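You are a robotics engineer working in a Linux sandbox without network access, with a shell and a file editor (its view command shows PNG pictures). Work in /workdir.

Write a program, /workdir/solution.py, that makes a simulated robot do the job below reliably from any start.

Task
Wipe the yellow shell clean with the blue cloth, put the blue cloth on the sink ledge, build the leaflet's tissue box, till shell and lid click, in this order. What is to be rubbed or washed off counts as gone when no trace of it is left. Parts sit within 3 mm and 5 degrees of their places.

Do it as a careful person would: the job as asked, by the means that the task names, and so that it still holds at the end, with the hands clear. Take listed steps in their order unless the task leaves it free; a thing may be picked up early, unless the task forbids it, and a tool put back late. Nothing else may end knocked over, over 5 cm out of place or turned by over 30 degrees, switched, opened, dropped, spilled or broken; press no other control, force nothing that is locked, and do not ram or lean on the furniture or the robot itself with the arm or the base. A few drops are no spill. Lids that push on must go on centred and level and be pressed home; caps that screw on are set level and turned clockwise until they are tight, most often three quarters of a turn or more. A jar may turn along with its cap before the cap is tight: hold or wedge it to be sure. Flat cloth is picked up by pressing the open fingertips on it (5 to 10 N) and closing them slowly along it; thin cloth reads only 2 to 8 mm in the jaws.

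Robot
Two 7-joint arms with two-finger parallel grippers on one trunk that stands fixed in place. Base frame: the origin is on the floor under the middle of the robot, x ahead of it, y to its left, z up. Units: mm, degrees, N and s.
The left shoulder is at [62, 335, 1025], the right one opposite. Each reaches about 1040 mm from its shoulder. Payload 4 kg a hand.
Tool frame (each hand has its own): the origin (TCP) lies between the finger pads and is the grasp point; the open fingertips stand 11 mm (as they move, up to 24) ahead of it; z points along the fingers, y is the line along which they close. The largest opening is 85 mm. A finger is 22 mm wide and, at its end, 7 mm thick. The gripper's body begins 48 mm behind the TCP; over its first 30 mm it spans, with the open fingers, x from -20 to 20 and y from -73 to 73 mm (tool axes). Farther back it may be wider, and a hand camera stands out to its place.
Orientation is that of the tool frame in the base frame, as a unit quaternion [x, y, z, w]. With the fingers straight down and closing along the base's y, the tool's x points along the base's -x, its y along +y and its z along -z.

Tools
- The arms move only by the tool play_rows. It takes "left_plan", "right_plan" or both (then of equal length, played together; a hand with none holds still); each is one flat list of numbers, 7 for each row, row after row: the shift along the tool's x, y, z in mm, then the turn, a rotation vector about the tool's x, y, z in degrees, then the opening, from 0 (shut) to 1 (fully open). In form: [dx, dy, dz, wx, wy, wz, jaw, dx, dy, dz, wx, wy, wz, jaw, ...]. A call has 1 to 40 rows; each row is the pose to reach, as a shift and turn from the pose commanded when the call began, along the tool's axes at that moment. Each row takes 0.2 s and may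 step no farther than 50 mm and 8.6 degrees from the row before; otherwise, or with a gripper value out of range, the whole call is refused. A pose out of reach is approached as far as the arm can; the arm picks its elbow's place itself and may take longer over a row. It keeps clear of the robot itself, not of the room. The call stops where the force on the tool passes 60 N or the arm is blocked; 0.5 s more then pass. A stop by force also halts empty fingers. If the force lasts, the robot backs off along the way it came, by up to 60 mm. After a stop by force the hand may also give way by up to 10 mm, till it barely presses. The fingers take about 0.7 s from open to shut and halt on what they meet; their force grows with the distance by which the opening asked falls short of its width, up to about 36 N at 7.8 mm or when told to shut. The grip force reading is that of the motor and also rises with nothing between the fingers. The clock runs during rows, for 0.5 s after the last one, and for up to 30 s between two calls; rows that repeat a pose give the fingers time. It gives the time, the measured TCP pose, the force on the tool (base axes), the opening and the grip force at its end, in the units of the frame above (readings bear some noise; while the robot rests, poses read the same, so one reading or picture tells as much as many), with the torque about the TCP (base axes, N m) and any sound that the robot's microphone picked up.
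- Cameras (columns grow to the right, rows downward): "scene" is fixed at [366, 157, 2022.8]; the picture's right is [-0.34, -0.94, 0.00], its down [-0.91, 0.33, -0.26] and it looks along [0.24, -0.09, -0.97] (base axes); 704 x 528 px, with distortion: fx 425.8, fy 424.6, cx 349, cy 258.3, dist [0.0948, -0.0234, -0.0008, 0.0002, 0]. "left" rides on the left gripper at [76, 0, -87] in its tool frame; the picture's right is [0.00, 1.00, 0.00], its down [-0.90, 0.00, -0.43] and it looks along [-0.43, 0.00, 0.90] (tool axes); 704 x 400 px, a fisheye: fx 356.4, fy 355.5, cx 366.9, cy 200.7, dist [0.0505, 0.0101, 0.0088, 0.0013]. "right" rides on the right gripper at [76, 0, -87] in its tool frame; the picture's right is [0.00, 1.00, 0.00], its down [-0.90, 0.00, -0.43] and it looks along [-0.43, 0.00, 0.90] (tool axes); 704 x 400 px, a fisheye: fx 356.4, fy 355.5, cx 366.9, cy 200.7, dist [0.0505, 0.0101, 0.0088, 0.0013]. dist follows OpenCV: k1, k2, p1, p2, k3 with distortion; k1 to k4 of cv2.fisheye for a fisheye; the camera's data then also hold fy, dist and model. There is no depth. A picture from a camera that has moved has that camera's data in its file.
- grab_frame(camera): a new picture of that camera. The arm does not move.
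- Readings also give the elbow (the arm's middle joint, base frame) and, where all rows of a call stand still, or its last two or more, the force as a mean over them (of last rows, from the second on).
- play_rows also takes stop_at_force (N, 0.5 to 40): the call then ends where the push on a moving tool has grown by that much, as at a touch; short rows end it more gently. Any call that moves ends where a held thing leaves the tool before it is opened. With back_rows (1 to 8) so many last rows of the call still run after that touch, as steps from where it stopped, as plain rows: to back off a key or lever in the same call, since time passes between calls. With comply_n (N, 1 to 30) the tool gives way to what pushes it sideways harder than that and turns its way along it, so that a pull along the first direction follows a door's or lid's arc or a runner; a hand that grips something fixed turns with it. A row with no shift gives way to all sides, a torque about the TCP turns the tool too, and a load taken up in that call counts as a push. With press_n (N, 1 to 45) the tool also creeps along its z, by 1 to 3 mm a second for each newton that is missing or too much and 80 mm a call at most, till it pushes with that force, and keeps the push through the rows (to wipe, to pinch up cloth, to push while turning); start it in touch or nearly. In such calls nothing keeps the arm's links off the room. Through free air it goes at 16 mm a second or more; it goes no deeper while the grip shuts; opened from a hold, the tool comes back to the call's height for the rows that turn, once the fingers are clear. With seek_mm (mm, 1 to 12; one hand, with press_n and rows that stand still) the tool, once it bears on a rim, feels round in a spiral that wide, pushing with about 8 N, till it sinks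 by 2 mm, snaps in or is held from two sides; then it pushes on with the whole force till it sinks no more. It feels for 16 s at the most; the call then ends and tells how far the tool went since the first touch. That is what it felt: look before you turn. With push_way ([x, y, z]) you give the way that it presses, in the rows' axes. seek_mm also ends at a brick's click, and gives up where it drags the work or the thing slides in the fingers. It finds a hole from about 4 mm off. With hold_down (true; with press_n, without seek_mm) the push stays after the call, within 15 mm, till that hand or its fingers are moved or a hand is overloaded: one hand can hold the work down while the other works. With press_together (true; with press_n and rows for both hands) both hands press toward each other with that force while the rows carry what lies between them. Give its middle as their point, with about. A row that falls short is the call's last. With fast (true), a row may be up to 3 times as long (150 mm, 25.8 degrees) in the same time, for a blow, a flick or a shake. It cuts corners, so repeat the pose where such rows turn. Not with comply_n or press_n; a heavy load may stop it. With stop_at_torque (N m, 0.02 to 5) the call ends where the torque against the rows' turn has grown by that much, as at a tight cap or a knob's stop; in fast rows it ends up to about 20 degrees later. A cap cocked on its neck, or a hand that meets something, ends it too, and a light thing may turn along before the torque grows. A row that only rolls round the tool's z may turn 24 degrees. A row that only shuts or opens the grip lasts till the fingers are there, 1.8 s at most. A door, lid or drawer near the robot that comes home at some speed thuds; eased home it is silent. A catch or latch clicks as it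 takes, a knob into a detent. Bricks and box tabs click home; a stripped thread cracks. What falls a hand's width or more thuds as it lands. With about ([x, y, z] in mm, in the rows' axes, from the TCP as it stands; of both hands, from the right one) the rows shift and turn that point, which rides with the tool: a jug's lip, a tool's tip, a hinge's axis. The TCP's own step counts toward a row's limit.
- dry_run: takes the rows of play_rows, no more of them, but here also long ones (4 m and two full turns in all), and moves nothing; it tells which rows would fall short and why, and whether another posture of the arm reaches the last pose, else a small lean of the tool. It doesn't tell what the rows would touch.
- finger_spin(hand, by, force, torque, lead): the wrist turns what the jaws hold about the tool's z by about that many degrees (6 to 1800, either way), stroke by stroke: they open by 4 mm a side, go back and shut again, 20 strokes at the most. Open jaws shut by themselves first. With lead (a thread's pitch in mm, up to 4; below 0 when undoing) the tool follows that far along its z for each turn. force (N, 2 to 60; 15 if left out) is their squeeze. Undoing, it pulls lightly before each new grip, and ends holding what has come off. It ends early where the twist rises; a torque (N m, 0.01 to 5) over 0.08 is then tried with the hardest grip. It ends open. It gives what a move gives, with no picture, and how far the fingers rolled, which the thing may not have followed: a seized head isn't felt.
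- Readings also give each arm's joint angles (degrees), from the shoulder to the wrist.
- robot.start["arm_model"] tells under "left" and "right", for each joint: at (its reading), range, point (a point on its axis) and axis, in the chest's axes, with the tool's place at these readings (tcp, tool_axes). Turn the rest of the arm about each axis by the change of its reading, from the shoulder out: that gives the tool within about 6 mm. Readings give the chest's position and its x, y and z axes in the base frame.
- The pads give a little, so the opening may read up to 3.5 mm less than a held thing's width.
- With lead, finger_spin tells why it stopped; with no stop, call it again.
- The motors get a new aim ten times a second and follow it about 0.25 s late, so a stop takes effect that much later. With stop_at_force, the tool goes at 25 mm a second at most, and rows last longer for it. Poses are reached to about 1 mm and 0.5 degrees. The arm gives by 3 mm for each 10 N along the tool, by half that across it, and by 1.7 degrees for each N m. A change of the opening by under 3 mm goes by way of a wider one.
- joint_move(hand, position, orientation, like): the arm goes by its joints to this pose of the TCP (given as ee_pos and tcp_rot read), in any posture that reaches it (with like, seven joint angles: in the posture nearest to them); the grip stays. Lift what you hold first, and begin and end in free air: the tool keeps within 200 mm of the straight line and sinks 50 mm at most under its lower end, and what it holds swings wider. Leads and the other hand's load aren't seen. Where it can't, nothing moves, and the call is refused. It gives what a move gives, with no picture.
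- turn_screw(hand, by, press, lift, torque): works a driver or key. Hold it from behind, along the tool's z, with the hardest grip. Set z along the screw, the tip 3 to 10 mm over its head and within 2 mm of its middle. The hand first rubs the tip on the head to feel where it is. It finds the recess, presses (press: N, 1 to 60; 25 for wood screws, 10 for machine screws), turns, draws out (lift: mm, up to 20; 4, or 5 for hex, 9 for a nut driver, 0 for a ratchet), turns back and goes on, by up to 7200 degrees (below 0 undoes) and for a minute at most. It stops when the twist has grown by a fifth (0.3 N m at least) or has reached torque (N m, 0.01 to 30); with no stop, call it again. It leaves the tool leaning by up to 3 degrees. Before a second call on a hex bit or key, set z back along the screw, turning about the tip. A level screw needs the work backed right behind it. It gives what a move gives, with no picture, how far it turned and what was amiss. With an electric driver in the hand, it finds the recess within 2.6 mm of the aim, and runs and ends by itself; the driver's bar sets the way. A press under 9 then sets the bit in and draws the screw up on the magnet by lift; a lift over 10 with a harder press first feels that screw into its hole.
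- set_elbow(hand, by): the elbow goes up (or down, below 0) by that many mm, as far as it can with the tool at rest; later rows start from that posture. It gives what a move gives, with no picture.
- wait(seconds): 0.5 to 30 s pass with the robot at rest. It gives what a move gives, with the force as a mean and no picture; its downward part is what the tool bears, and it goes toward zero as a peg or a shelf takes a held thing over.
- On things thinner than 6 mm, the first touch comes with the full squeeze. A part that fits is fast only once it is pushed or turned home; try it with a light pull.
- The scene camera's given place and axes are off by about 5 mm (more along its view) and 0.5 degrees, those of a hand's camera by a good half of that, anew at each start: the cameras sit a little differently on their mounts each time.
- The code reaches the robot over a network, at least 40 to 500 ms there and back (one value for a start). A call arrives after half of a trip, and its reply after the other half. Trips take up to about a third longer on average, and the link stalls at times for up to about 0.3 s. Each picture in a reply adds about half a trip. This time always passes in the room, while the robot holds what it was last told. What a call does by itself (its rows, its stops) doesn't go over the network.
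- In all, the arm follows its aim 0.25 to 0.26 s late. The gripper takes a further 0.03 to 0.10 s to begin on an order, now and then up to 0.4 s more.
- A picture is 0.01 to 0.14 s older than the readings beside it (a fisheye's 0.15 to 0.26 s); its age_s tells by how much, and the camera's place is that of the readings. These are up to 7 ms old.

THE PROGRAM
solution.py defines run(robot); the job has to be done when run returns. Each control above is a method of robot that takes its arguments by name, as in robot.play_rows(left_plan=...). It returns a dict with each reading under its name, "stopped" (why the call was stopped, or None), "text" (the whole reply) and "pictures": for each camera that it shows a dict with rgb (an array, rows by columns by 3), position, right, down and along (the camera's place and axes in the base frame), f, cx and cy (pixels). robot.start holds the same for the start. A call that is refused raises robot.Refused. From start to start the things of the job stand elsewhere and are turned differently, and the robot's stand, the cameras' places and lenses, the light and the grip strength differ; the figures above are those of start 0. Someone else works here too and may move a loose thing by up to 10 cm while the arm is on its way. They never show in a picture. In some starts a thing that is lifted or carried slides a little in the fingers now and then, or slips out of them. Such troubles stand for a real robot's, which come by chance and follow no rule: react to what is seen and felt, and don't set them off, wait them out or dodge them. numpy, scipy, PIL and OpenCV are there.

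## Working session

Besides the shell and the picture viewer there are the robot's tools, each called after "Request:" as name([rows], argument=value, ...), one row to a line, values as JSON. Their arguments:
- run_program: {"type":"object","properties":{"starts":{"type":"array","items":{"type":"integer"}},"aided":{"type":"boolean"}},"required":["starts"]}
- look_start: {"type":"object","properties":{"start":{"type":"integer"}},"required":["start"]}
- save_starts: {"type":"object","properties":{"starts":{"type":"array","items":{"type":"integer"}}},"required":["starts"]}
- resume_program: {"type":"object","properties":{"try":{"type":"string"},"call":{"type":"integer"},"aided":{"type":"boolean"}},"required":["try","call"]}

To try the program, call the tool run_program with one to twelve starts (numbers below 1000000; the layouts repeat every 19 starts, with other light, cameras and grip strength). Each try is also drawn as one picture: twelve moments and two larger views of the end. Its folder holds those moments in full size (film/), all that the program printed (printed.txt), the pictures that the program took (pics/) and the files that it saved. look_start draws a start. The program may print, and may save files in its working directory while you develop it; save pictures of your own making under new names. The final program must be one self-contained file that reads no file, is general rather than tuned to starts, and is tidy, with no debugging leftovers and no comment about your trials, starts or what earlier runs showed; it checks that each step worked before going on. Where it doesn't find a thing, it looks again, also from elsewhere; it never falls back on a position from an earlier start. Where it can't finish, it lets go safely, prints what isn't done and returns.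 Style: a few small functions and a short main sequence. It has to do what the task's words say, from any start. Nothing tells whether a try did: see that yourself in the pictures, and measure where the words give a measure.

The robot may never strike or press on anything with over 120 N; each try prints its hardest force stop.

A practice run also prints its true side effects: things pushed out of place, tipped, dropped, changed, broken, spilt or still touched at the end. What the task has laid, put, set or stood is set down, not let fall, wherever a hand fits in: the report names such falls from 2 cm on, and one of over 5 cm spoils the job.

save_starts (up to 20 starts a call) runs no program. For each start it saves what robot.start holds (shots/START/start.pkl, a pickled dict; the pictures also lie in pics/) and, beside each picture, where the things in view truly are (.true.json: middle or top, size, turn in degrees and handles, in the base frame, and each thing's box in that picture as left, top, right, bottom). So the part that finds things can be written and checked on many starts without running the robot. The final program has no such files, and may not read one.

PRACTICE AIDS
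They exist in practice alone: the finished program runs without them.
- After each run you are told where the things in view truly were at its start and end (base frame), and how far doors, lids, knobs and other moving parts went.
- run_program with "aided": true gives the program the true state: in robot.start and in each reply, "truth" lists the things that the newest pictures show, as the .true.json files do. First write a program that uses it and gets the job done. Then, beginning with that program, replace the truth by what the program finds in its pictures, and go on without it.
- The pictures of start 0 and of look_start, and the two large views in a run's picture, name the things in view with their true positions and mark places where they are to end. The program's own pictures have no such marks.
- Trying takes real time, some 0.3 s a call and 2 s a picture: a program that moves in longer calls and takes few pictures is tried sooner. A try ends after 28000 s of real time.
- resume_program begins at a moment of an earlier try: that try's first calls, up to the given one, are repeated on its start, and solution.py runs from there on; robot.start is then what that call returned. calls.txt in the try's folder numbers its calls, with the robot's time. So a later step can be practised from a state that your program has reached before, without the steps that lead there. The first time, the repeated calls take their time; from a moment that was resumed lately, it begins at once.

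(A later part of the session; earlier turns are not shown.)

```bash
cd /workdir; cat src/b_vision.py; cat dev/drop2.py dev/dA.py; cat dev/harness.py
```

```text
# ---------------------------------------------------------------- seeing

def chroma(rgb):
    log = np.log(rgb.astype(np.float32) + 25)
    return log[..., ::2] - log[..., 1:2]


def likeness(colour, wanted):
    return np.exp(-((colour - wanted) ** 2).sum(-1) / (0.04 + 0.45 * norm(wanted)) ** 2)


class Camera:
    """A hand's camera: its pose on the tool and the chroma that it gives to the grey counter."""

    def __init__(self, picture, tool):
        pose = shift(*picture['position'])
        u, _, v = np.linalg.svd(np.array([picture[k] for k in ('right', 'down', 'along')]).T)
        pose[:3, :3] = u @ v
        self.mount, self.white = inv(tool) @ pose, np.zeros(2, np.float32)


class View:
    """A picture from a hand's fisheye camera. Pixels are complex: column + 1j * row."""

    def __init__(self, picture, camera, tool, opening):
        self.camera, self.tool = camera, tool
        self.rgb = cv2.GaussianBlur(picture['rgb'].astype(np.float32), (0, 0), 0.7)
        self.focus = picture['f'], 1j * picture['fy'], picture['cx'] + 1j * picture['cy']
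        self.lens = np.r_[picture['dist'][::-1], 1].tolist()
        self.clear = np.zeros(self.rgb.shape[:2], np.uint8)
        self.clear[3:-3, 3:-3] = 1
        inner, tip = opening / 2 - 1, fingertip(opening) + 1
        finger = (inner, tip), (inner + 10, tip), (inner, -45), (opening / 4 + 55, -45)
        for side in (-1, 1):
            self.hide(apply(tool, np.array([(x, side * y, z) for x in (-12, 12) for y, z in finger])))

    def hide(self, points):
        """Leaves out of account what lies behind a body with these corners."""
        pixels = self.project(points)
        cv2.fillConvexPoly(self.clear, cv2.convexHull(np.int32(np.c_[pixels.real, pixels.imag])), 0)

    def without(self, bodies):
        view = copy.copy(self)
        view.clear = self.clear.copy()
        for points in bodies:
            view.hide(points)
        return view

    def project(self, points):
        seen = apply(inv(self.tool @ self.camera.mount), points).astype(np.float32)
        x, y, z = np.moveaxis(seen, -1, 0)
        radius = np.hypot(x, y) + 1e-6
        angle = np.minimum(np.arctan2(radius, z), 1.5)
        scale = angle / radius * np.polyval(self.lens, angle ** 2)
        return scale * x * self.focus[0] + scale * y * self.focus[1] + self.focus[2]

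    def shows(self, points):
        return lookup(self.clear, self.project(points)).mean()

    def colours(self, pixels):
        return cv2.remap(self.rgb, np.float32(pixels.real), np.float32(pixels.imag),
                         cv2.INTER_CUBIC, borderMode=cv2.BORDER_REPLICATE).clip(0)

    def tinted(self, rgb, colour):
        return likeness(chroma(rgb) - self.camera.white, colour)

    def trace(self, edges, poses):
        """Where edges fall in the picture, their normals there, and which of them show."""
        pixels = self.project(apply(poses, edges[:, 0]))
        way = self.project(apply(poses, edges[:, 0] + edges[:, 1])) - pixels
        sight = apply(inv(poses), (self.tool @ self.camera.mount)[None, :3, 3]) - edges[:, 0]
        outline = (sight * edges[:, 2]).sum(-1) * (sight * edges[:, 3]).sum(-1) < 0
        return pixels, 1j * way / (abs(way) + 1e-9), outline & (lookup(self.clear, pixels) > 0)

    def grain(self, blur):
        """The direction of the picture's edges about each pixel, as a doubled angle."""
        tones = np.dstack([chroma(self.rgb), 0.6 * np.log(self.rgb.mean(2) + 30)])
        slope = (cv2.Sobel(tones, -1, 1, 0) + 1j * cv2.Sobel(tones, -1, 0, 1)) / 8
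        square = (slope ** 2).sum(-1)
        square /= abs(square) + 0.02 ** 2
        soft = cv2.GaussianBlur(np.dstack([square.real, square.imag, abs(square)]), (0, 0), blur)
        return (soft[..., 0] + 1j * soft[..., 1]) / (soft[..., 2] + 0.5 / blur)

    def match(self, part, pose, reach):
        """The picture's edge next to each edge point of the part, with a weight for each."""
        pixels, normal, shown = self.trace(part.edges, pose)
        outside = self.project(apply(pose, part.edges[:, [0, 2, 3]].sum(1))) - pixels
        normal *= np.where((outside * normal.conj()).real < 0, -1, 1)
        steps = np.arange(-2 * reach - 2, 2 * reach + 2.1, 0.25)
        profile = sum(self.colours(pixels[:, None] + normal[:, None] * (steps + aside))
                      for aside in (-1j, 0, 1j)) / 3
        change = profile[:, 11:-5] - profile[:, 5:-11]
        slope = norm(change - 0.6 * change.mean(2, keepdims=True), axis=2) / self.rgb.mean()
        tint, steps = self.tinted(profile, part.colour), steps[8:-8]
        peak = (slope > np.roll(slope, 1, 1)) & (slope >= np.roll(slope, -1, 1))
        peak[:, [0, -1]] = False
        merit = (peak * slope / (slope + 0.08) * (0.15 + (tint[:, :-16] - tint[:, 16:]).clip(0))
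                 * np.exp(-0.5 * (steps / reach) ** 2))
        best = np.clip(merit.argmax(1), 1, len(steps) - 2)
        before, top, after = (slope[np.arange(len(best)), best + i] for i in (-1, 0, 1))
        fine = np.clip((after - before) / np.maximum(2 * top - before - after, 1e-9), -1, 1) / 8
        weight = shown * merit.any(1) * np.clip(top / 0.03 - 0.5, 0, 1)
        return pixels + normal * (steps[best] + fine), normal, weight


def lookup(image, pixels):
    rows = np.clip(pixels.imag + 0.5, 0, image.shape[0] - 1).astype(int)
    return image[rows, np.clip(pixels.real + 0.5, 0, image.shape[1] - 1).astype(int)]


# How far a fit may shift and turn a part along and about its own axes, then the camera.
SLIDING = (30, 30, 0, 0, 0, 20)
LEVEL = (30, 30, 5, 0, 0, 20)
LOOSE = (30, 30, 8, 6, 6, 20)
HELD = (1.5, 0.3, 5, 0, 1.5, 0.3)
MOUNT = (5, 5, 10, 1, 1, 1)


def fit(part, views, guess, freedom, reaches=(6, 4, 2.5, 1.5, 1)):
    """Lays the part's edges on those of the pictures; twelve freedoms also calibrate the camera."""
    camera, mount = views[0].camera, views[0].camera.mount
    free = np.flatnonzero(freedom)
    stiffness = np.array(freedom, float)[free] ** -2
    numbers = np.zeros(12)

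    def errors(numbers, found):
        camera.mount = mount @ nudge(numbers[6:])
        points = apply(guess @ nudge(numbers[:6]), part.edges[:, 0])
        return np.concatenate([((view.project(points) - pixels) * normal.conj()).real * weight
                               for view, (pixels, normal, weight) in zip(views, found)])

    for reach in reaches:
        found = [view.match(part, guess @ nudge(numbers[:6]), reach) for view in views]
        error = errors(numbers, found)
        slopes = np.stack([(errors(numbers + d, found) - error) / 0.05
                           for d in 0.05 * np.eye(12)[free]], 1)
        for _ in range(3):
            trust = slopes.T / (1 + (2.5 * error / reach) ** 2)
            numbers[free] -= np.linalg.solve(trust @ slopes + np.diag(stiffness),
                                             trust @ error + stiffness * numbers[free])
            error = errors(numbers, found)
    return guess @ nudge(numbers[:6])


def agreement(part, views, pose):
    """The share of the part's edges that the pictures bear out; its ends count as much as its sides."""
    kinds = np.array([abs(part.edges[:, 1, 0]) > 0.7, abs(part.edges[:, 1, 0]) <= 0.7], float)
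    borne_out, shown = 1, 4
    for view in views:
        pixels, _, visible = view.trace(part.edges, pose)
        found, _, weight = view.match(part, pose, 1.5)
        borne_out += kinds @ (weight * (abs(found - pixels) < 1.2))
        shown += kinds @ visible
    return np.sqrt(np.prod(borne_out / shown))


def best_fit(part, views, guesses, freedom):
    fits = [fit(part, views, guess, freedom) for guess in guesses]
    return max(fits, key=lambda pose: agreement(part, views, pose))


def along_grain(edges, views, poses, blur):
    """How well edges follow the pictures' grain, for each of many poses."""
    total, count = np.zeros((2, len(poses)))
    for view in views:
        grain = view.grain(blur)
        for chunk in np.array_split(np.arange(len(poses)), len(poses) // 2000 + 1):
            pixels, normal, shown = view.trace(edges, poses[chunk])
            total[chunk] += (shown * (lookup(grain, pixels) * normal.conj() ** 2).real).sum(1)
            count[chunk] += shown.sum(1)
    return total / (count + 8)


def in_colour(part, views, poses, blur):
    """How well the pictures show the part's colour, for each of many poses."""
    total, count = np.zeros((2, len(poses)))
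    points = apply(poses, part.patch[:, 0])
    for view in views:
        tint = cv2.dilate(view.tinted(view.rgb, part.colour), np.ones((blur + 1, blur + 1)))
        pixels = view.project(points)
        total += lookup(view.clear * tint, pixels).sum(1)
        count += lookup(view.clear, pixels).sum(1)
    return total / (count + 2)


def search(part, views, low, high, heights):
    """The likeliest pose of a part between two corners of the counter, from coarse to fine."""
    rows = grid(*(np.arange(a, b, 10) for a, b in zip(low, high)), heights, part.yaws).reshape(-1, 4)
    edges = part.edges if part.name == POT.name else part.edges[::len(part.edges) // 56 + 1]
    dice = np.random.default_rng(0)
    rounds = (5, (9, 9, 1, 8), 200, 4), (3, (12, 12, 1, 15), 60, 2), (2, (25, 25, 20, 45), 6, 0)
    for blur, cell, keep, spread in rounds:
        colour = in_colour(part, views, level_poses(rows), blur)
        rows, colour = (a[np.argsort(-colour)[:15000]] for a in (rows, colour))
        rows = rows[np.argsort(-along_grain(edges, views, level_poses(rows), blur) * np.sqrt(colour))]
        rows = rows[np.sort(np.unique(rows // cell, axis=0, return_index=True)[1])[:keep]]
        if spread:
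            rows = np.repeat(rows, 30, 0) + dice.normal(size=(30 * keep, 4)) * spread * [1, 1, 0, 0.8]
    slants = (-18, 0, 18) if part is FALLEN_DIVIDER else (0,)
    guesses = [pose @ turn(y=slant) for pose in level_poses(rows) for slant in slants]
    return best_fit(part, views, guesses, LOOSE)


def oriented(part, views, pose):
    """The pose, turned so that the base's ring or the shell's grooves are at +x."""
    if part.sign is None:
        return pose
    both = np.array([pose, pose @ turn(z=180)])
    return both[along_grain(part.sign, views, both, 2).argmax()]


def cloth_in(view):
    """A level pose in the thick of the blue cloth, with y along it, or None."""
    points = grid(*(c + np.arange(-400, 400, 4) for c in view.tool[:2, 3]), [COUNTER + 8])[:, :, 0]
    pixels = view.project(points)
    blue = (chroma(view.colours(pixels)) - view.camera.white)[..., 1] * lookup(view.clear, pixels)
    blue = cv2.GaussianBlur(np.float32(blue * (points[..., 1] < 100)), (0, 0), 2)
    depth = cv2.distanceTransform(np.uint8(blue > max(blue.max() / 2, 0.12)), cv2.DIST_L2, 5)
    if depth.max() < 6.5:
        return None
    _, blobs = cv2.connectedComponents(np.uint8(depth > 2))
    blob = blobs == blobs.flat[depth.argmax()]
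    across = np.linalg.eigh(np.cov(points[blob][:, :2].T))[1][:, 0]
    middle = np.average(points[blob], 0, depth[blob] ** 2)
    return shift(*middle) @ turn(z=np.degrees(np.arctan(across[1] / (across[0] + 1e-9))))


def darkness(view, points):
    """How much darker than round about, both across and upward, each point of a grid looks."""
    pixels = view.project(points)
    tone = cv2.blur(np.log(view.colours(pixels).mean(2) + 10), (1, 7))
    upward, across = (cv2.morphologyEx(tone, cv2.MORPH_BLACKHAT, np.ones(size))
                      for size in ((35, 1), (1, 17)))
    dark = np.minimum(upward, across)
    return cv2.dilate(dark * lookup(view.clear, pixels), np.ones((3, 3)))


def marks_in(views, face):
    """The points of the shell's -y wall that are dark from every side, unlike its reflections."""
    points = grid(np.arange(-88, 89), [-36], np.arange(7, 73))[:, 0]
    return points[np.min([darkness(view, apply(face, points)) for view in views], 0) > 0.11]

# ---- drop injector: lets each listed part fall once, when it has come within a set distance of its seat
H.rng=None; H.drop={}
_play=Arm.play
def play(self,rows,**o):
    p=self.load; b=H.bench
    if H.rng is None:
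        H.rng=np.random.default_rng(int(self.robot.start['pictures']['left']['rgb'].sum())+SEED); H.drop={q:H.rng.uniform(*r) for q,r in DROP.items()}
    if p in H.drop and b.built and not o:
        rows=np.array(rows,float); seat=b.poses[BASE]@p.seat
        d=[norm((self.pose@nudge(r[:6])@self.held-seat)[:2,3]) for r in rows]
        if min(d)<H.drop[p]:
            k=int(np.argmax(np.array(d)<H.drop[p])); want=H.drop.pop(p)
            if k:
                f=(d[k-1]-want)/(d[k-1]-d[k]); rows[k,:6]=rows[k-1,:6]+f*(rows[k,:6]-rows[k-1,:6])
            _play(self,rows[:k+1]); P('DROP',brief(p),'at %.0f'%want,brief(self.pose))
            self.reading=self.robot.play_rows(**{self.side+'_plan':[0,0,0,0,0,0,min((self.read('grip_width')+25)/85,1)]*2+[0,0,-20,0,0,0,1]})
            x=truth(p); self.reading=self.robot.wait(seconds=1.5); self.robot.grab_frame(camera='scene'); x=truth(p); P('LANDED',x['centre'],'tilt',x['tilt'],rel(p))
            self.load=None; raise Setback('it slipped out of the fingers',shift(*self.pose[:2,3],COUNTER))
    return _play(self,rows,**o)
Arm.play=play
SEED=0; DROP={FRAME:(72,95),LID:(2,4)}; PARTS=(BASE,PACK,FRAME,SHELL,LID)


# ================= development harness
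import pickle, time, traceback, functools
np.set_printoptions(suppress=True, linewidth=200, precision=1)
NAMES={'green box base':BASE,'slim tissue pack':PACK,'steel press frame':FRAME,'yellow shell':SHELL,'green divider':DIVIDER,'toothpick pot':POT,'quilted lid':LID}
class H: held=None; q=None; t=0; n=0; T={}; depth=0; views=[]; log=None; bench=None; w0=time.time(); heard=[]
def P(*a): print('%6.1f #%d %s'%(H.t,H.n,' '*H.depth),*a,file=H.log,flush=True)
def tp(x):
    p=NAMES[x['name']]; return shift(*x['centre'][:2],x['centre'][2]-p.size[2]/2 if x['tilt']>0 else x['foot_top_z'][0])@turn(z=x['yaw']+90*(p is DIVIDER))
def truth(part):
    for n,p in NAMES.items():
        if p is part and n in H.T: return H.T[n]
def err(part,T):
    if part.tipping is not None and T is not None and truth(part.twin): x=truth(part.twin); return 'derr %s %s tilt %.1f/%d'%((T@np.r_[0,0,part.size[2]/2,1])[:3]-x['centre'],brief(T),tilt_of(T),x['tilt'])
    x=truth(part)
    if x is None or T is None: return 'at %s'%brief(T)
    D=inv(tp(x))@T; sym=360 if part.sign is not None else 180
    return 'err %s yaw %.1f tilt %.1f/%d'%(D[:3,3],0 if part is POT else (yaw_of(D)+sym/2)%sym-sym/2,tilt_of(T),x['tilt'])
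def brief(a):
    if isinstance(a,(Part,)): return a.name.split()[-1]+'_'*(a.tipping is not None)
    if isinstance(a,Arm): return a.side[0].upper()
    if isinstance(a,np.ndarray) and a.shape==(4,4): return '(%.0f,%.0f,%.0f|%.0f)'%(*a[:3,3],yaw_of(a) if a[2,2]>0 else yaw_of(a@DOWN))
    if isinstance(a,np.ndarray): return 'arr%d'%len(a)
    if isinstance(a,(tuple,list)): return '['+' '.join(map(brief,a))+']' if len(a)<4 and not any(isinstance(v,View) for v in a) else '..'
    if isinstance(a,(float,np.floating)): return '%.1f'%a
    return '' if callable(a) or a is None else str(a)[:30]
class Spy:
    def __init__(s,r): s.r=r; s.start=r.start; s.Refused=r.Refused; s.take(r.start)
    def take(s,d):
        H.t=d.get('time_s',H.t)
        for x in d.get('truth',[]):
            o=H.T.get(x['name']); p=NAMES.get(x['name'])
            if o and p and H.bench:
                A=min(H.bench.arms,key=lambda a:norm(np.subtract(d.get(a.side+'_ee_pos',a.pose[:3,3]),x['centre'])))
                if A.load and A.load is not CLOTH and A.load.name==p.name and p is H.held and A.side+'_tcp_rot' in d:
                    T=shift(*d[A.side+'_ee_pos']); T[:3,:3]=Rotation.from_quat(d[A.side+'_tcp_rot']).as_matrix(); q=(inv(T)@np.r_[x['centre'],1])[:3]
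                    if H.q is not None and norm(q-H.q)>2.5: P('   ~SLID',brief(p),q-H.q,'tilt',x['tilt'],'tcp',brief(T),'w',d[A.side+'_grip_width'])
                    H.q=q
                elif norm(np.subtract(x['centre'],o['centre']))>(12 if p is H.held else 2.5) or abs(x['tilt']-o['tilt'])>5:
                    P('   ~MOVED',brief(p),o['centre'],'->',x['centre'],'yaw',o['yaw'],x['yaw'],'tilt',x['tilt'],'tcp',np.round(d.get(A.side+'_ee_pos',[])))
            H.T[x['name']]=x
        for l in d.get('text','').splitlines():
            if l.startswith('heard'): P('   ~',l[:80])
        st=d.get('stopped')
        if st and 'as much as was asked' not in st: P('   ~stop',st[:110])
    def __getattr__(s,k):
        def f(**kw):
            d=getattr(s.r,k)(**kw); H.n+=1; s.take(d); return d
        return f
def wrap(cls,name,after=None,before=True):
    f=getattr(cls,name)
    def g(self,*a,**k):
        if before: P(name,*map(brief,a)); H.depth+=1
        try: r=f(self,*a,**k)
        except (Setback,GiveUp) as e:
            if not getattr(e,'told',0): P('!!',type(e).__name__,name,e,'w',[float(a.read('grip_width')) for a in H.bench.arms]); e.told=1
            raise
        finally: H.depth-=before
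        if after:
            m=after(self,r,*a)
            if m: P(' =',name,m)
        return r
    setattr(cls,name,g)
def _look(arm,v,*a):
    v.n=H.n; H.views.append(dict(n=H.n,side=arm.side,tool=v.tool,opening=float(arm.read('grip_width')),mount=arm.camera.mount,white=arm.camera.white,truth=dict(H.T),
        poses={p.name+'_'*(p.tipping is not None):T for p,T in H.bench.poses.items()}))
_ag=agreement
def agreement(part,views,pose):
    r=_ag(part,views,pose); H.heard=(H.heard+[round(float(r),2)])[-3:]; return r
def rel(part):
    x,b=truth(part),truth(BASE)
    if x and b: D=inv(tp(b)@part.seat)@tp(x); return 'true off seat %s yaw %.0f tilt %d'%(D[:3,3],(yaw_of(D)+90)%180-90,x['tilt'])
    return ''
def _init(b,r,*a): H.bench=b
wrap(Bench,'__init__',_init,False); wrap(Arm,'look',_look,False)
wrap(Bench,'spot',lambda b,r,s,*a:(lambda p:'%s %s %s ag %s'%(brief(p),r if not b.built else r*1,err(p,b.poses.get(p)) if r else '',[H.heard[-1]]))(s[-1] if s[-1] in b.poses else s[0]),False)
wrap(Bench,'calibrate',lambda b,r,arm:'%s ag %s'%(err(SHELL,b.poses[SHELL]),H.heard))
wrap(Bench,'locate',lambda b,r,arm,p,h:'%s %s ag %s'%(brief(p),err(p,r),H.heard[-2:]),False)
wrap(Bench,'inspect',lambda b,r,arm:'%s %s ag %s'%(brief(arm),err(BASE,b.poses[BASE]),H.heard[-1]),False)
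wrap(Bench,'check_hold',lambda b,r,arm:'%s ag %s'%(err(arm.load,arm.pose@arm.held),H.heard[-1]),False)
wrap(Bench,'grasp',lambda b,r,arm,p,*a:setattr(H,'held',p) or setattr(H,'q',(inv(arm.pose)@np.r_[truth(p)['centre'],1])[:3] if truth(p) else None) or '%s w %.1f lean %.0f'%(brief(arm),arm.read('grip_width'),tilt_of(arm.pose@DOWN)),False)
wrap(Bench,'seated',lambda b,r,p:'%s ag %s %s'%(r,H.heard[-1],rel(p)),False)
wrap(Bench,'insert',lambda b,r,arm,p:rel(p) or 'ok',False)
wrap(Bench,'height_of',lambda b,r,*a:brief(r),False)
wrap(Bench,'marks',lambda b,r:'spin %.0f n %d %s'%(yaw_of(r[0]),len(r[1]),(r[1].min(0)[::2],r[1].max(0)[::2]) if len(r[1]) else ''),False)
wrap(Bench,'find_cloth',lambda b,r,*a:'%s true %s'%(brief(r),H.T.get('blue cloth',{}).get('centre')),False)
wrap(Bench,'take_cloth',lambda b,r:'w %.1f'%b.right.read('grip_width'),False)
wrap(Arm,'press',lambda arm,r,f:'%d z %.1f F %s'%(f,arm.pose[2,3],arm.read('wrist_force')),False)
wrap(Arm,'feel',lambda arm,r,g,*a:r and 'touch %s short %.1f F %s'%(brief(arm.pose),distance(arm.pose,g),arm.read('wrist_force')),False)
for n in ('find','bring','present','rub','lay_cloth','place_base','fit_in','move_aside','let_go','hand_over','drag','stage','mend_box'): wrap(Bench,n)
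_run=run
def run(robot):
    H.log=open('log.txt','w')
    try: _run(Spy(robot))
    except Exception: P(traceback.format_exc()); print(traceback.format_exc()[-600:])
    finally:
        for p in PARTS[1:]: P('END',brief(p),rel(p))
        P('wall',time.time()-H.w0,'cpu',time.process_time()); pickle.dump(H.views,open('views.pkl','wb'))
```

```bash
cd /workdir; diff src_024/d_job.py src/d_job.py; diff src_024/c_arm.py src/c_arm.py;  diff src_024/a_parts.py src/a_parts.py; ls runs | tail -30
```

```text
338,339c338,363
<     def make_room(self, part, hold):
<         """Moves away a tall neighbour that the hand would meet; tells whether there was one."""
---
>     def touch(self, arm, tips, opening):
>         """Lightly presses the fingertips on a top that is expected at a pose; tells how much higher it is."""
>         goal = arm.leaned(tips @ shift(z=-fingertip(opening)), tips)
>         arm.grip(opening)
>         arm.travel(shift(z=25) @ goal, 0)
>         if arm.feel(shift(z=-6) @ goal, 4, 3):
>             arm.press(6)
>         return arm.pose[2, 3] - goal[2, 3]
> 
>     def drag(self, arm, part, obstacle):
>         """Slides a flat part sideways under the fingertips, away from an obstacle."""
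>         pose = levelled(self.poses[part])
>         side = -np.sign((inv(pose) @ self.poses[obstacle])[1, 3])
>         far_edge = pose @ shift(0, side * (part.size[1] / 2 - 8), part.patch[0, 0, 2])
>         tips = far_edge @ turn(z=90 * side) @ DOWN
>         tips = tips if abs(arm.twist(tips)) < 140 else arm.handier(tips)
>         self.use(arm).travel(arm.leaned(shift(z=CLEAR + 25 - tips[2, 3]) @ tips))
>         self.touch(arm, tips, 24)
>         way = shift(*45 * side * pose[:3, 1])
>         arm.follow([way @ arm.pose], 4, press_n=6)
>         arm.rise(CLEAR + 25 - arm.pose[2, 3])
>         arm.grip(85)
>         self.find(part.twin or part, way @ pose)
> 
>     def make_room(self, arm, part, hold):
>         """Parts a part from a neighbour that the hand would meet; tells whether there was one."""
344a369,378
>             if part in (FRAME, LID, FALLEN_DIVIDER) and pose[2, 3] < COUNTER + 15:
>                 self.drag(arm, part, other)
>                 return True
> 
>     def stage(self, part, goal, arms=None):
>         """Puts a part on a free place from which one grasp takes it to a goal."""
>         def detours(spot):
>             return NEVER * (self.detours(part, spot, goal, arms) or self.detours(part, self.poses[part], spot))
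> 
>         self.bring(part, self.free_spot(part, part.room, detours))
354,355c388
<                 self.bring(part, self.free_spot(part, part.room, lambda spot: NEVER * (
<                     self.detours(part, spot, goal, arms) or self.detours(part, start, spot))))
---
>                 self.stage(part, goal, arms)
358c391
<             if self.make_room(part, hold):
---
>             if self.make_room(arm, part, hold):
360c393
<             if part is not BASE and self.built:
---
>             if goal[2, 3] > COUNTER + 3 and self.built:
618,625c651,656
<     def press_on(self, arm, point, opening, force):
<         """Presses the fingertips on a top; tells how far above a point it is."""
<         arm.grip(opening)
<         tip = arm.handier(point @ DOWN) @ shift(z=-fingertip(opening))
<         arm.travel(shift(z=25) @ tip, 0)
<         if arm.feel(shift(z=-6) @ tip, 4, 3):
<             arm.press(force)
<         height = arm.pose[2, 3] - tip[2, 3]
---
>     def off_seat(self, part):
>         return norm((self.poses[BASE] @ part.seat - self.poses[part])[:2, 3])
> 
>     def height_of(self, arm, point):
>         """Feels with a shut finger how far above a point a top is."""
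>         height = self.touch(arm, arm.handier(point @ DOWN), 0)
632,634d662
<         arm = min(self.arms, key=lambda arm: distance(arm.pose, self.poses[BASE]))
<         if part is LID and arm.clicked:
<             self.press_on(arm, self.poses[BASE] @ LID.seat @ shift(z=LID.size[2]), 40, 16)
637c665
<         if norm((self.poses[BASE] @ part.seat - self.poses[part])[:2, 3]) > 30:
---
>         if self.off_seat(part) > 30:
638a667
>         arm = min(self.arms, key=lambda arm: distance(arm.pose, self.poses[BASE]))
642c671
<             return abs(self.press_on(arm, seat @ turn(z=-90) @ shift(5, 0, part.size[2]), 0, 6)) < 3
---
>             return abs(self.height_of(arm, seat @ turn(z=-90) @ shift(5, 0, part.size[2]))) < 3
649c678,689
<     def fit_in(self, part):
---
>     def mend_box(self, part):
>         """After a setback, takes a part off the box and sets right what it has shifted there."""
>         if part in (FRAME, SHELL, LID) and self.off_seat(part) < 60 and self.poses[part][2, 3] > COUNTER + 4:
>             self.stage(part, self.poses[BASE] @ part.seat)
>         if self.built[-1] in (PACK, FRAME) and not self.seated(self.built[-1]):
>             below = self.built.pop()
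>             self.find(below, self.poses[below])
>             self.add(below, 1)
> 
>     def fit_in(self, part, again):
>         if again:
>             self.mend_box(part)
657a698,704
>     def add(self, part, tries=0):
>         tries = itertools.count(tries)
>         self.left.clicked = self.right.clicked = False
>         self.persist(part, lambda: self.fit_in(part, next(tries)), lambda: self.seated(part))
>         self.poses[part] = self.poses[BASE] @ part.seat
>         self.built.append(part)
> 
662,665c709
<             self.left.clicked = self.right.clicked = False
<             self.persist(part, lambda: self.fit_in(part), lambda: self.seated(part))
<             self.poses[part] = self.poses[BASE] @ part.seat
<             self.built.append(part)
---
>             self.add(part)
7a8
> import itertools
021_start38
021_start39
021_start40
021_start41
021_start42
021_start43
022_start19
022_start34
022_start37
022_start42
023_start36
023_start38
023_start43
024_start100
024_start101
024_start102
024_start103
024_start104
024_start105
024_start106
024_start107
024_start108
024_start109
024_start110
024_start111
025_start105
026_start101
026_start104
026_start107
026_start108
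```

```bash
cd /workdir; for n in 104 107; do echo == $n; sed -n '/fit_in frame/,$p' runs/026_start$n/log.txt | cut -c1-170 | head -90; done
```

```text
== 104
 287.1 #143  fit_in frame 0
 294.4 #149    = inspect L err [0.4 0.1 0. ] yaw 0.2 tilt 0.0/0 ag 0.92
 306.7 #155    = locate frame err [-0.1 -0.1  0.6] yaw 0.3 tilt 0.0/0 ag [0.93, 0.83]
 331.1 #171    = grasp L w 56.2 lean 0
 337.7 #173   DROP frame at 85 (546,168,996|-31)
 339.4 #174      ~MOVED pack [578.0, 90.0, 882.0] -> [571.0, 83.0, 882.0] yaw 120.0 121.0 tilt 0 tcp [ 545.  169. 1016.]
 339.4 #174      ~SLID frame [ -39.4 -157.6  140. ] tilt 13 tcp (545,169,1016|-31) w 85.1
 341.6 #176   LANDED [592.0, 324.0, 865.0] tilt 13 true off seat [-195.1  133.6  -51.5] yaw 55 tilt 13
 341.6 #176   !! Setback insert it slipped out of the fingers w [85.1, 85.4]
 341.6 #176  let_go
 345.2 #179   = seated False ag 0.83 true off seat [-195.1  133.6  -51.5] yaw 55 tilt 13
 345.2 #179  find frame (545,169,850|0)
 352.5 #185    = spot frame 1 err [ 0.2 -2.4 -1.4] yaw 0.2 tilt 12.4/13 ag [0.96]
 352.5 #185  fit_in frame 1
 352.5 #185   mend_box frame
 362.0 #191     = inspect L err [ 0.1 -0.1  0. ] yaw -0.2 tilt 0.0/0 ag 0.79
 362.0 #191     = seated False ag 0.38 true off seat [ 0.7 -8.6  0. ] yaw 0 tilt 0
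 362.0 #191    find pack (578,88,856|-59)
 370.4 #197      = spot pack 1 err [-0.6 -0.3  0.3] yaw -0.2 tilt 0.0/0 ag [0.87]
 370.4 #197    fit_in pack 1
 370.4 #197     mend_box pack
 379.9 #203      = inspect L err [ 0.1 -0.2  0. ] yaw -0.1 tilt 0.0/0 ag 0.61
 391.2 #209      = locate pack err [-0.  -0.6  0.9] yaw -0.2 tilt 0.0/0 ag [0.86, 0.91]
 405.8 #218      = grasp L w 57.1 lean 0
 410.8 #222      = check_hold err [0.1 0.  0.4] yaw -0.1 tilt 0.3/0 ag 0.89
 428.2 #231      = feel touch (578,87,895|-59) short 3.3 F [-1.2  0.8  0.3]
 428.2 #231      = insert true off seat [ 0.8 -0.5  0. ] yaw 0 tilt 0
 438.8 #240      = inspect L err [0.8 0.5 0. ] yaw -0.0 tilt 0.0/0 ag 0.62
 438.8 #240      = seated True ag 0.94 true off seat [ 0.8 -0.5  0. ] yaw 0 tilt 0
 445.9 #246    = inspect L err [0.7 0.6 0. ] yaw 0.0 tilt 0.0/0 ag 0.92
 459.9 #252    = locate frame err [-0.4 -1.5  1.2] yaw 0.3 tilt 12.9/13 ag [0.89, 0.74]
 484.9 #268      ~MOVED frame [592.0, 324.0, 865.0] -> [595.0, 352.0, 867.0] yaw 176.0 176.0 tilt 0 tcp [594. 326. 879.]
 484.9 #268   !! Setback grasp the grasp missed w [14.7, 85.4]
 484.9 #268  let_go
 490.8 #271   = seated False ag 0.74 true off seat [-217.   151.4  -50. ] yaw 55 tilt 0
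 490.8 #271  find shell (493,-109,850|-75)
 502.2 #278    = spot shell 1 err [ 0.2 -0.6  0. ] yaw 0.1 tilt 0.0/0 ag [0.91]
 502.2 #278  find pot (624,-161,850|19)
 512.6 #284    = spot pot 1 err [-0.7 -0.9  0.7] yaw 0.0 tilt 0.0/0 ag [0.44]
 512.6 #284  find frame (592,326,858|-4)
 531.9 #291    = spot frame 1 err [0.6 0.3 0.9] yaw 0.7 tilt 0.0/0 ag [0.94]
 531.9 #291  fit_in frame 2
 531.9 #291   mend_box frame
 542.8 #297     = inspect L err [0.7 0.3 0. ] yaw 0.1 tilt 0.0/0 ag 0.89
 542.8 #297     = seated True ag 0.97 true off seat [ 0.8 -0.5  0. ] yaw 0 tilt 0
 550.2 #303    = inspect L err [0.7 0.4 0. ] yaw 0.1 tilt 0.0/0 ag 0.9
 563.9 #309    = locate frame err [-0.2 -0.1  1.2] yaw 0.5 tilt 0.0/0 ag [0.93, 0.74]
 581.0 #320    = grasp L w 55.8 lean 0
 585.8 #322      ~SLID frame [ -7.3 -22.8 126.1] tilt 0 tcp (585,209,997|-33) w 0.0
 585.8 #322      ~ heard: thud
 585.8 #322      ~stop stopped in row 11 (left hand): the held thing left the tool; the commanded pose is now the measured one
 585.8 #322   !! Setback insert it slipped out of the fingers w [0.0, 85.4]
 585.8 #322  let_go
 589.8 #325   = seated False ag 0.74 true off seat [-115.7   87.   -58. ] yaw 32 tilt 0
 589.8 #325  find frame (585,209,850|0)
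 597.2 #331    = spot frame 1 err [0.4 0.6 0.7] yaw 0.1 tilt 0.0/0 ag [0.9]
 597.2 #331  fit_in frame 3
 597.2 #331   mend_box frame
 607.4 #337     = inspect L err [0.8 0.5 0. ] yaw 0.0 tilt 0.0/0 ag 0.91
 607.4 #337     = seated True ag 0.86 true off seat [ 0.8 -0.5  0. ] yaw 0 tilt 0
 614.6 #343    = inspect L err [0.5 0.3 0. ] yaw -0.0 tilt 0.0/0 ag 0.91
 627.3 #349    = locate frame err [ 0.  -0.   1.3] yaw 0.2 tilt 0.0/0 ag [0.93, 0.66]
 641.1 #357    = grasp L w 56.0 lean 0
 646.9 #361    = check_hold err [1.1 0.1 1.7] yaw 0.1 tilt 0.2/0 ag 0.72
 650.3 #363      ~SLID frame [-0.3  6.2 27.8] tilt 0 tcp (578,86,956|-59) w 0.0
 650.3 #363      ~stop stopped in row 6 (left hand): the held thing left the tool; the commanded pose is now the measured one
 650.3 #363   !! Setback feel it slipped out of the fingers w [0.0, 85.4]
 650.3 #363  let_go
 661.6 #372   = inspect L err [0.3 0.2 0. ] yaw 0.1 tilt 0.0/0 ag 0.87
 661.6 #372   = seated False ag 0.43 true off seat [ 1.7 -6.8  0. ] yaw 0 tilt 0
 661.6 #372  find shell (492,-109,850|-75)
 674.5 #379    = spot shell 1 err [-0.  -0.6 -0.1] yaw 0.0 tilt 0.0/0 ag [0.88]
 674.5 #379  find pot (622,-161,851|-3)
 685.8 #385    = spot pot 1 err [-0.8 -0.3  1.1] yaw 0.0 tilt 0.0/0 ag [0.45]
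 685.8 #385  find frame (578,86,850|0)
 706.2 #392    = spot frame 1 err [-0.6  0.1 -1. ] yaw 0.0 tilt 0.0/0 ag [0.87]
 706.2 #392  fit_in frame 4
 706.2 #392   mend_box frame
 706.2 #392    stage frame (577,88,908|-59)
 706.2 #392     bring frame (395,85,850|-75)
 724.9 #399       = locate frame err [-0.6 -0.4  0.2] yaw 0.1 tilt 0.0/0 ag [0.92, 0.74]
 740.4 #409         ~MOVED pack [577.0, 87.0, 882.0] -> [573.0, 84.0, 882.0] yaw 121.0 121.0 tilt 0 tcp [573.  83. 928.]
 740.4 #409       = grasp R w 55.9 lean 0
 746.3 #413       = check_hold err [ 0.5 -0.1  2. ] yaw -0.2 tilt 0.2/0 ag 0.7
 754.0 #415       = feel touch (396,84,870|105) short 13.8 F [-0.2 -0.7 -0.1]
 765.5 #424     = inspect R err [0.1 0.4 0. ] yaw -0.2 tilt 0.0/0 ag 0.96
 765.5 #424     = seated False ag 0.49 true off seat [ 1.3 -5.5  0. ] yaw 0 tilt 0
 765.5 #424    find pack (577,88,856|-59)
 780.6 #431      = spot pack 1 err [-0.1  0.2  0.1] yaw 0.1 tilt 0.0/0 ag [0.83]
 780.6 #431    fit_in pack 1
== 107
 266.9 #126  fit_in frame 0
 274.6 #132    = inspect L err [0.5 0.3 0. ] yaw 0.1 tilt 0.0/0 ag 0.96
 286.6 #138    = locate frame err [-0.2 -0.2  0.4] yaw 0.0 tilt 0.0/0 ag [0.92, 0.8]
 312.2 #154    = grasp L w 55.8 lean 0
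 317.7 #156      ~SLID frame [ -1.6   4.2 107.3] tilt 13 tcp (411,398,996|45) w 0.0
 317.7 #156      ~stop stopped in row 11 (left hand): the held thing left the tool; the commanded pose is now the measured one
 317.7 #156   !! Setback insert it slipped out of the fingers w [0.0, 85.3]
 317.7 #156  let_go
 322.0 #159   = seated False ag 0.8 true off seat [272.3  -1.  -37.5] yaw -36 tilt 13
 322.0 #159  find frame (411,398,850|0)
 329.9 #165    = spot frame 1 err [-2.1  1.2 -0.1] yaw -0.2 tilt 13.0/13 ag [0.96]
 329.9 #165  fit_in frame 1
 329.9 #165   mend_box frame
 341.0 #171     = inspect L err [0.3 0.  0. ] yaw 0.1 tilt 0.0/0 ag 0.96
 341.0 #171     = seated True ag 0.96 true off seat [-0.7  0.   0. ] yaw 0 tilt 0
 348.5 #177    = inspect L err [0.6 0.1 0. ] yaw 0.1 tilt 0.0/0 ag 0.94
 359.7 #183    = locate frame err [-1.2  0.8  0.3] yaw -0.4 tilt 13.3/13 ag [0.88, 0.94]
 374.3 #192      ~MOVED divider [465.0, 364.0, 895.0] -> [469.0, 361.0, 894.0] yaw -91.0 -90.0 tilt 4 tcp [405. 391. 917.]
 374.3 #192    = feel touch (405,391,917|54) short 30.5 F [-1.2  1.1  0.2]
 374.3 #192   !! Setback grasp the fingers met something w [70.0, 85.3]
 374.3 #192  let_go
 375.5 #193      ~MOVED divider [469.0, 361.0, 894.0] -> [471.0, 359.0, 895.0] yaw -90.0 -90.0 tilt 5 tcp [406. 390. 918.]
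 377.3 #194      ~MOVED divider [471.0, 359.0, 895.0] -> [470.0, 362.0, 894.0] yaw -90.0 -90.0 tilt 0 tcp [391. 386. 989.]
 378.4 #195   = seated False ag 0.94 true off seat [271.3  -2.  -37.5] yaw -35 tilt 13
 378.4 #195  find shell (512,-93,850|143)
 389.9 #202    = spot shell 1 err [0.1 0.1 0.2] yaw 0.0 tilt 0.0/0 ag [0.86]
 389.9 #202  find pot (539,129,851|15)
 406.2 #209    = spot pot 1 err [ 1.1 -0.5  0.2] yaw 0.0 tilt 0.0/0 ag [0.36]
 406.2 #209  find frame (414,394,871|-126)
 422.0 #215    = spot frame 1 err [-1.7  1.   0.7] yaw -1.0 tilt 13.4/13 ag [0.95]
 422.0 #215  fit_in frame 2
 422.0 #215   mend_box frame
 433.6 #221     = inspect L err [0.7 0.2 0. ] yaw -0.0 tilt 0.0/0 ag 0.97
 433.6 #221     = seated True ag 0.94 true off seat [-0.7  0.   0. ] yaw 0 tilt 0
 441.2 #227    = inspect L err [ 0.7 -0.1  0. ] yaw 0.1 tilt 0.0/0 ag 0.96
 452.2 #233    = locate frame err [-1.4  1.   0. ] yaw -1.0 tilt 12.7/13 ag [0.93, 0.91]
 462.5 #239    = feel touch (407,389,914|54) short 27.7 F [-0.7  0.2  0.6]
 462.5 #239   !! Setback grasp the fingers met something w [70.1, 85.3]
 462.5 #239  let_go
 466.9 #242   = seated False ag 0.91 true off seat [271.3  -2.  -37.5] yaw -35 tilt 13
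 466.9 #242  find frame (416,394,871|-126)
 475.0 #248    = spot frame 1 err [-1.6  1.1 -0. ] yaw -1.0 tilt 13.2/13 ag [0.95]
 475.0 #248  fit_in frame 3
 475.0 #248   mend_box frame
 485.8 #254     = inspect L err [ 0.5 -0.1  0. ] yaw -0.0 tilt 0.0/0 ag 0.94
 485.8 #254     = seated True ag 0.96 true off seat [-0.7  0.   0. ] yaw 0 tilt 0
 493.3 #260    = inspect L err [0.2 0.  0. ] yaw 0.1 tilt 0.0/0 ag 0.97
 504.3 #266    = locate frame err [-0.9  1.1 -0.8] yaw -0.9 tilt 12.8/13 ag [0.7, 0.93]
 519.2 #275    = feel touch (406,390,914|54) short 27.9 F [-0.1  0.6  0.1]
 519.2 #275   !! Setback grasp the fingers met something w [69.9, 85.3]
 519.2 #275  let_go
 523.7 #278   = seated False ag 0.93 true off seat [271.3  -2.  -37.5] yaw -35 tilt 13
 523.7 #278  find shell (512,-93,850|143)
 535.2 #285    = spot shell 1 err [ 0.1 -0.2  0.1] yaw 0.0 tilt 0.0/0 ag [0.87]
 535.2 #285  find pot (540,128,850|10)
 552.3 #292    = spot pot 1 err [ 1.  -0.2  1.2] yaw 0.0 tilt 0.0/0 ag [0.35]
 552.3 #292  find frame (415,393,870|-126)
 567.1 #298    = spot frame 1 err [-1.4  1.3 -0.9] yaw -0.9 tilt 12.7/13 ag [0.96]
 567.1 #298  fit_in frame 4
 567.1 #298   mend_box frame
 578.7 #304     = inspect L err [ 0.5 -0.1  0. ] yaw 0.0 tilt 0.0/0 ag 0.96
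 578.7 #304     = seated True ag 0.96 true off seat [-0.7  0.   0. ] yaw 0 tilt 0
 586.2 #310    = inspect L err [0.6 0.  0. ] yaw 0.1 tilt 0.0/0 ag 0.96
 597.4 #316    = locate frame err [-0.9  1.2  0.2] yaw -1.1 tilt 13.1/13 ag [0.72, 0.92]
 609.0 #323    = feel touch (406,389,913|54) short 26.8 F [-0.7  0.2  0.1]
 609.0 #323   !! Setback grasp the fingers met something w [70.5, 85.3]
 609.0 #323  let_go
 613.2 #326   = seated False ag 0.92 true off seat [271.3  -2.  -37.5] yaw -35 tilt 13
 613.2 #326  find frame (415,393,871|-126)
 621.2 #332    = spot frame 1 err [-1.8  1.3 -2.6] yaw -0.8 tilt 12.7/13 ag [0.95]
 621.2 #332  fit_in frame 5
 621.2 #332   mend_box frame
 632.3 #338     = inspect L err [0.6 0.  0. ] yaw 0.0 tilt 0.0/0 ag 0.96
 632.3 #338     = seated True ag 0.96 true off seat [-0.7  0.   0. ] yaw 0 tilt 0
 639.8 #344    = inspect L err [ 0.5 -0.   0. ] yaw 0.0 tilt 0.0/0 ag 0.96
 651.0 #350    = locate frame err [-1.   1.4  0.4] yaw -1.1 tilt 13.2/13 ag [0.92, 0.89]
 665.7 #359    = feel touch (406,390,913|54) short 25.9 F [0.  0.2 0.5]
 665.7 #359   !! Setback grasp the fingers met something w [70.5, 85.3]
 665.7 #359  let_go
 670.1 #362   = seated False ag 0.89 true off seat [271.3  -2.  -37.5] yaw -35 tilt 13
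 670.1 #362  find shell (512,-93,850|143)
 682.6 #369    = spot shell 1 err [0.1 0.4 0.1] yaw 0.0 tilt 0.0/0 ag [0.86]
 682.6 #369  find pot (540,128,851|-6)
 698.7 #376    = spot pot 1 err [ 0.9 -0.9  0.7] yaw 0.0 tilt 0.0/0 ag [0.31]
 698.7 #376  find frame (416,393,871|-126)
 714.0 #382    = spot frame 1 err [-1.4  1.4  0.2] yaw -1.0 tilt 13.2/13 ag [0.95]
 714.0 #382  fit_in frame 6
 714.0 #382   mend_box frame
 724.9 #388     = inspect L err [ 0.6 -0.1  0. ] yaw 0.1 tilt 0.0/0 ag 0.96
 724.9 #388     = seated True ag 0.96 true off seat [-0.7  0.   0. ] yaw 0 tilt 0
```

```bash
cd /workdir; grep -H -E "SLID|DROP" runs/*/log.txt | sed 's#runs/##; s#/log.txt##' | cut -c1-150 | awk -F'_' '$1>=12' | head -90; ls runs | wc -l
```

```text
015_start20: 487.1 #305      ~SLID shell [0.1 0.8 4.1] tilt 0 tcp (541,27,1031|75) w 71.9
015_start20: 621.9 #391      ~SLID pot [  2.6  55.4 126.3] tilt 2 tcp (616,-244,1062|8) w 0.0
015_start21: 145.6 #70        ~SLID pack [-0.4  0.5 13.6] tilt 5 tcp (685,46,1015|-75) w 57.5
015_start23: 137.2 #63       ~SLID base [0.  0.3 6. ] tilt 4 tcp (562,-27,1010|-105) w 3.9
015_start23: 141.4 #65       ~SLID base [ 0.7 -0.2 -2.7] tilt 0 tcp (560,-26,886|-105) w 3.9
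015_start23: 210.3 #103      ~SLID pack [ 0.5 -0.1  5.9] tilt 2 tcp (591,-60,904|-105) w 56.9
015_start23: 515.5 #298      ~SLID divider [-0.2  0.4  5.4] tilt 0 tcp (611,13,1046|-15) w 2.8
015_start28: 727.6 #382      ~SLID pot [-4.6 -0.4 -1. ] tilt 17 tcp (486,122,1062|-30) w 35.8
015_start28: 734.9 #386      ~SLID pot [2.9 0.2 1.2] tilt 9 tcp (488,122,950|-30) w 35.8
015_start28: 798.0 #421      ~SLID pot [-4.6  0.5 -0.5] tilt 20 tcp (493,138,1062|-30) w 36.5
015_start28: 806.4 #425      ~SLID pot [ 4.8 -0.4  0.5] tilt 6 tcp (496,138,958|-30) w 36.1
015_start28: 910.7 #486      ~SLID pot [-4.5 -0.4  0.1] tilt 16 tcp (505,152,1062|-30) w 36.0
015_start28: 919.0 #490      ~SLID pot [ 3.7 -0.5  1. ] tilt 7 tcp (512,150,960|-30) w 36.0
015_start28:1006.8 #541      ~SLID pot [-4.5  0.6 -0.6] tilt 18 tcp (516,166,1062|-29) w 35.8
015_start28:1015.0 #545      ~SLID pot [3.  0.1 0.4] tilt 7 tcp (521,164,958|-29) w 35.8
015_start29: 194.0 #85        ~SLID shell [ 0.2 -0.8  2.4] tilt 6 tcp (737,-248,1031|15) w 72.1
015_start30: 226.2 #121      ~SLID frame [   6.7 -113.9  126.3] tilt 0 tcp (506,152,993|21) w 0.0
015_start30: 458.7 #266      ~SLID divider [-0.9  0.4 17.6] tilt 1 tcp (467,364,960|0) w 2.6
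015_start30: 591.4 #343      ~SLID pot [ 10.  101.2 155.7] tilt 90 tcp (564,-8,1061|-40) w 0.0
016_start21: 260.8 #142      ~SLID pack [-0.2  0.6 16.9] tilt 1 tcp (684,48,918|-105) w 56.7
016_start21: 605.2 #365      ~SLID pot [-0.1 -0.   4.2] tilt 1 tcp (448,11,974|15) w 33.7
016_start25: 373.6 #226      ~SLID shell [-0.1  0.6  2.5] tilt 1 tcp (594,34,1030|90) w 72.2
016_start27: 355.8 #179      ~SLID shell [0.4 0.6 3.7] tilt 0 tcp (569,-6,1032|52) w 71.8
017_start22: 304.4 #136   DROP divider from (464,314,958|0)
017_start22: 308.3 #137      ~SLID divider [-206.9   15.5  987.9] tilt 41 tcp (462,101,1050|16) w 0.1
017_start24: 309.6 #173   DROP divider from (515,312,961|0)
017_start24: 315.6 #174      ~SLID divider [ -0.  -84.5 137.1] tilt 68 tcp (462,-131,1047|0) w 0.0
017_start27: 271.6 #123   DROP divider from (600,35,1031|-37)
017_start27: 274.3 #124      ~SLID divider [ 5.5 -0.2 53.1] tilt 59 tcp (600,36,1030|-37) w 0.0
017_start28: 294.8 #139   DROP divider from (465,363,959|0)
017_start28: 300.8 #140      ~SLID divider [  3.3 -43.9 135.2] tilt 110 tcp (606,36,1049|30) w 0.0
018_start22: 327.0 #149   DROP divider from (466,312,972|0)
018_start22: 330.7 #150      ~SLID divider [  98.9 -165.3  120.4] tilt 4 tcp (449,122,1050|26) w 0.0
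018_start22: 514.8 #251   DROP pot from (618,-11,969|12)
018_start22: 517.9 #252      ~SLID pot [-73.4  93.7 156.5] tilt 90 tcp (533,50,1067|63) w 0.0
018_start24: 351.1 #205   DROP divider from (515,314,972|0)
018_start28: 314.1 #147   DROP divider from (465,363,970|0)
018_start28: 318.3 #148      ~SLID divider [ 104.8 -141.7  110.3] tilt 90 tcp (534,109,1049|60) w 0.0
019_start22: 304.2 #137   DROP divider from (466,313,973|-0)
019_start22: 308.6 #138      ~SLID divider [  2.8 -13.6 191.3] tilt 112 tcp (464,260,1094|3) w 0.0
019_start25: 265.3 #147   DROP divider from (666,213,971|0)
019_start25: 268.9 #148      ~SLID divider [  7.6 -29.  164.5] tilt 4 tcp (657,186,1094|0) w 0.0
019_start25: 391.2 #230   DROP pot from (665,-356,940|-47)
019_start25: 396.0 #231      ~SLID pot [ 0.5  0.1 72.1] tilt 0 tcp (666,-356,1012|-47) w 0.1
019_start27: 347.4 #159   DROP divider from (494,207,970|-2)
019_start27: 352.0 #160      ~SLID divider [-27.  -84.4 175.4] tilt 77 tcp (485,150,1094|-24) w 0.0
020_start21: 185.7 #98       ~SLID base [-16.1  40.3 127.6] tilt 0 tcp (679,-197,1011|58) w 0.2
020_start21: 346.2 #193   DROP divider from (502,206,973|-0)
020_start21: 350.6 #194      ~SLID divider [-19.6   2.8 193.1] tilt 110 tcp (519,157,1093|-30) w 0.2
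020_start22: 324.0 #150   DROP divider from (465,312,971|0)
020_start22: 328.5 #151      ~SLID divider [  10.4 -103.4  174.1] tilt 78 tcp (460,234,1094|6) w 0.1
020_start22: 518.0 #251   DROP pot from (588,13,969|-28)
020_start22: 520.2 #252      ~SLID pot [ 67.3   5.5 181.3] tilt 90 tcp (588,14,1092|-29) w 59.5
020_start22: 521.7 #253      ~SLID pot [-47.3   9.8  -0.4] tilt 90 tcp (618,-11,1091|-28) w 0.2
020_start25: 143.2 #73       ~SLID base [-0.5 -0.4  4.8] tilt 4 tcp (573,50,1009|90) w 3.9
020_start25: 147.2 #75       ~SLID base [-0.1  1.  -2.4] tilt 0 tcp (574,51,887|90) w 3.9
020_start25: 279.3 #159   DROP divider from (665,212,972|-0)
020_start25: 283.3 #160      ~SLID divider [ 15.4 -54.2 162.1] tilt 0 tcp (651,160,1093|-0) w 0.0
020_start25: 406.1 #243   DROP pot from (666,-356,969|-36)
020_start25: 410.4 #244      ~SLID pot [ 33.3  56.5 104.2] tilt 90 tcp (640,-196,1015|-36) w 0.1
020_start27: 271.8 #129   DROP divider from (494,208,972|-1)
020_start27: 276.5 #130      ~SLID divider [-84.5 -91.6 174.5] tilt 77 tcp (546,122,1094|-19) w 0.0
021_start32: 411.6 #214      ~SLID pack [-0.  -0.8  4.3] tilt 3 tcp (806,308,921|-62) w 59.8
021_start34: 243.8 #125       ~SLID shell [ 0.1  0.3 27.1] tilt 0 tcp (634,-42,934|-60) w 71.9
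021_start36: 245.1 #130       ~SLID shell [-0.1  0.2 10. ] tilt 1 tcp (527,-285,934|-31) w 72.0
021_start36: 246.8 #131       ~SLID shell [-0.4  0.3  3.2] tilt 0 tcp (560,-241,1032|-30) w 72.0
021_start36: 493.0 #261      ~SLID pack [-0.   0.4  5.1] tilt 0 tcp (585,-7,1013|-61) w 56.7
021_start36: 551.1 #302      ~SLID frame [-37.  -20.  118.6] tilt 1 tcp (533,268,995|45) w 0.1
021_start36: 685.7 #391      ~SLID shell [-0.3  0.1  2.8] tilt 0 tcp (575,14,1029|119) w 71.9
021_start36: 688.2 #394      ~SLID shell [ 0.5 -0.3  2.6] tilt 0 tcp (572,15,1019|119) w 71.9
021_start36: 791.5 #459      ~SLID divider [ 1.5 -1.  40.4] tilt 0 tcp (584,266,972|0) w 0.1
021_start36:1014.5 #598      ~SLID lid [ 0.5 -0.3  4.8] tilt 0 tcp (585,-7,1001|-60) w 71.7
021_start38: 386.6 #173       ~SLID base [0.4 0.2 3.7] tilt 2 tcp (603,-52,1007|-0) w 4.0
021_start38: 662.5 #327       ~SLID shell [ -4.5  10.3 125.6] tilt 0 tcp (693,-210,1031|-90) w 0.1
021_start38: 982.8 #506      ~SLID lid [ 0.2 -0.7  9.1] tilt 0 tcp (630,-16,960|1) w 0.0
021_start39: 688.9 #334      ~SLID divider [-0.1  0.1  3.7] tilt 0 tcp (505,102,1049|-90) w 3.0
021_start39: 786.3 #384      ~SLID pot [0.4 0.5 3. ] tilt 0 tcp (481,102,955|-1) w 33.5
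021_start43: 166.9 #91       ~SLID shell [-0.1  0.4 28. ] tilt 0 tcp (506,-137,934|-42) w 72.0
021_start43: 244.6 #137       ~SLID shell [ 0.2 -0.1  2.9] tilt 0 tcp (511,-264,1032|-0) w 72.2
022_start34: 363.1 #186       ~SLID shell [0.4 0.2 4.3] tilt 0 tcp (457,-286,1034|-15) w 71.6
022_start34: 772.5 #417      ~SLID divider [ 0.5  0.9 40.8] tilt 0 tcp (465,264,980|0) w 0.0
023_start36: 333.4 #183       ~SLID shell [-0.4  0.1  3.7] tilt 0 tcp (591,-187,1036|-75) w 2.7
023_start38: 324.2 #152       ~SLID shell [ 0.3 -0.3  4.4] tilt 6 tcp (728,-202,1039|-0) w 3.0
023_start43: 218.8 #114       ~SLID base [-0.9 -0.2  3.4] tilt 2 tcp (414,125,1009|90) w 4.0
025_start105: 148.8 #65        ~SLID shell [-0.4 -0.1  5.3] tilt 6 tcp (738,-254,1029|15) w 72.1
025_start105: 221.0 #106       ~SLID base [ 19.8   2.8 124.4] tilt 0 tcp (558,-30,1008|-34) w 0.0
025_start105: 386.2 #189      ~SLID shell [ 0.5  0.  19.7] tilt 1 tcp (596,-13,1032|-1) w 72.1
025_start105: 515.4 #274  DROP 9
025_start105: 566.7 #311  DROP 2
026_start101: 277.6 #151   DROP frame at 88 (607,63,996|-47)
111
```

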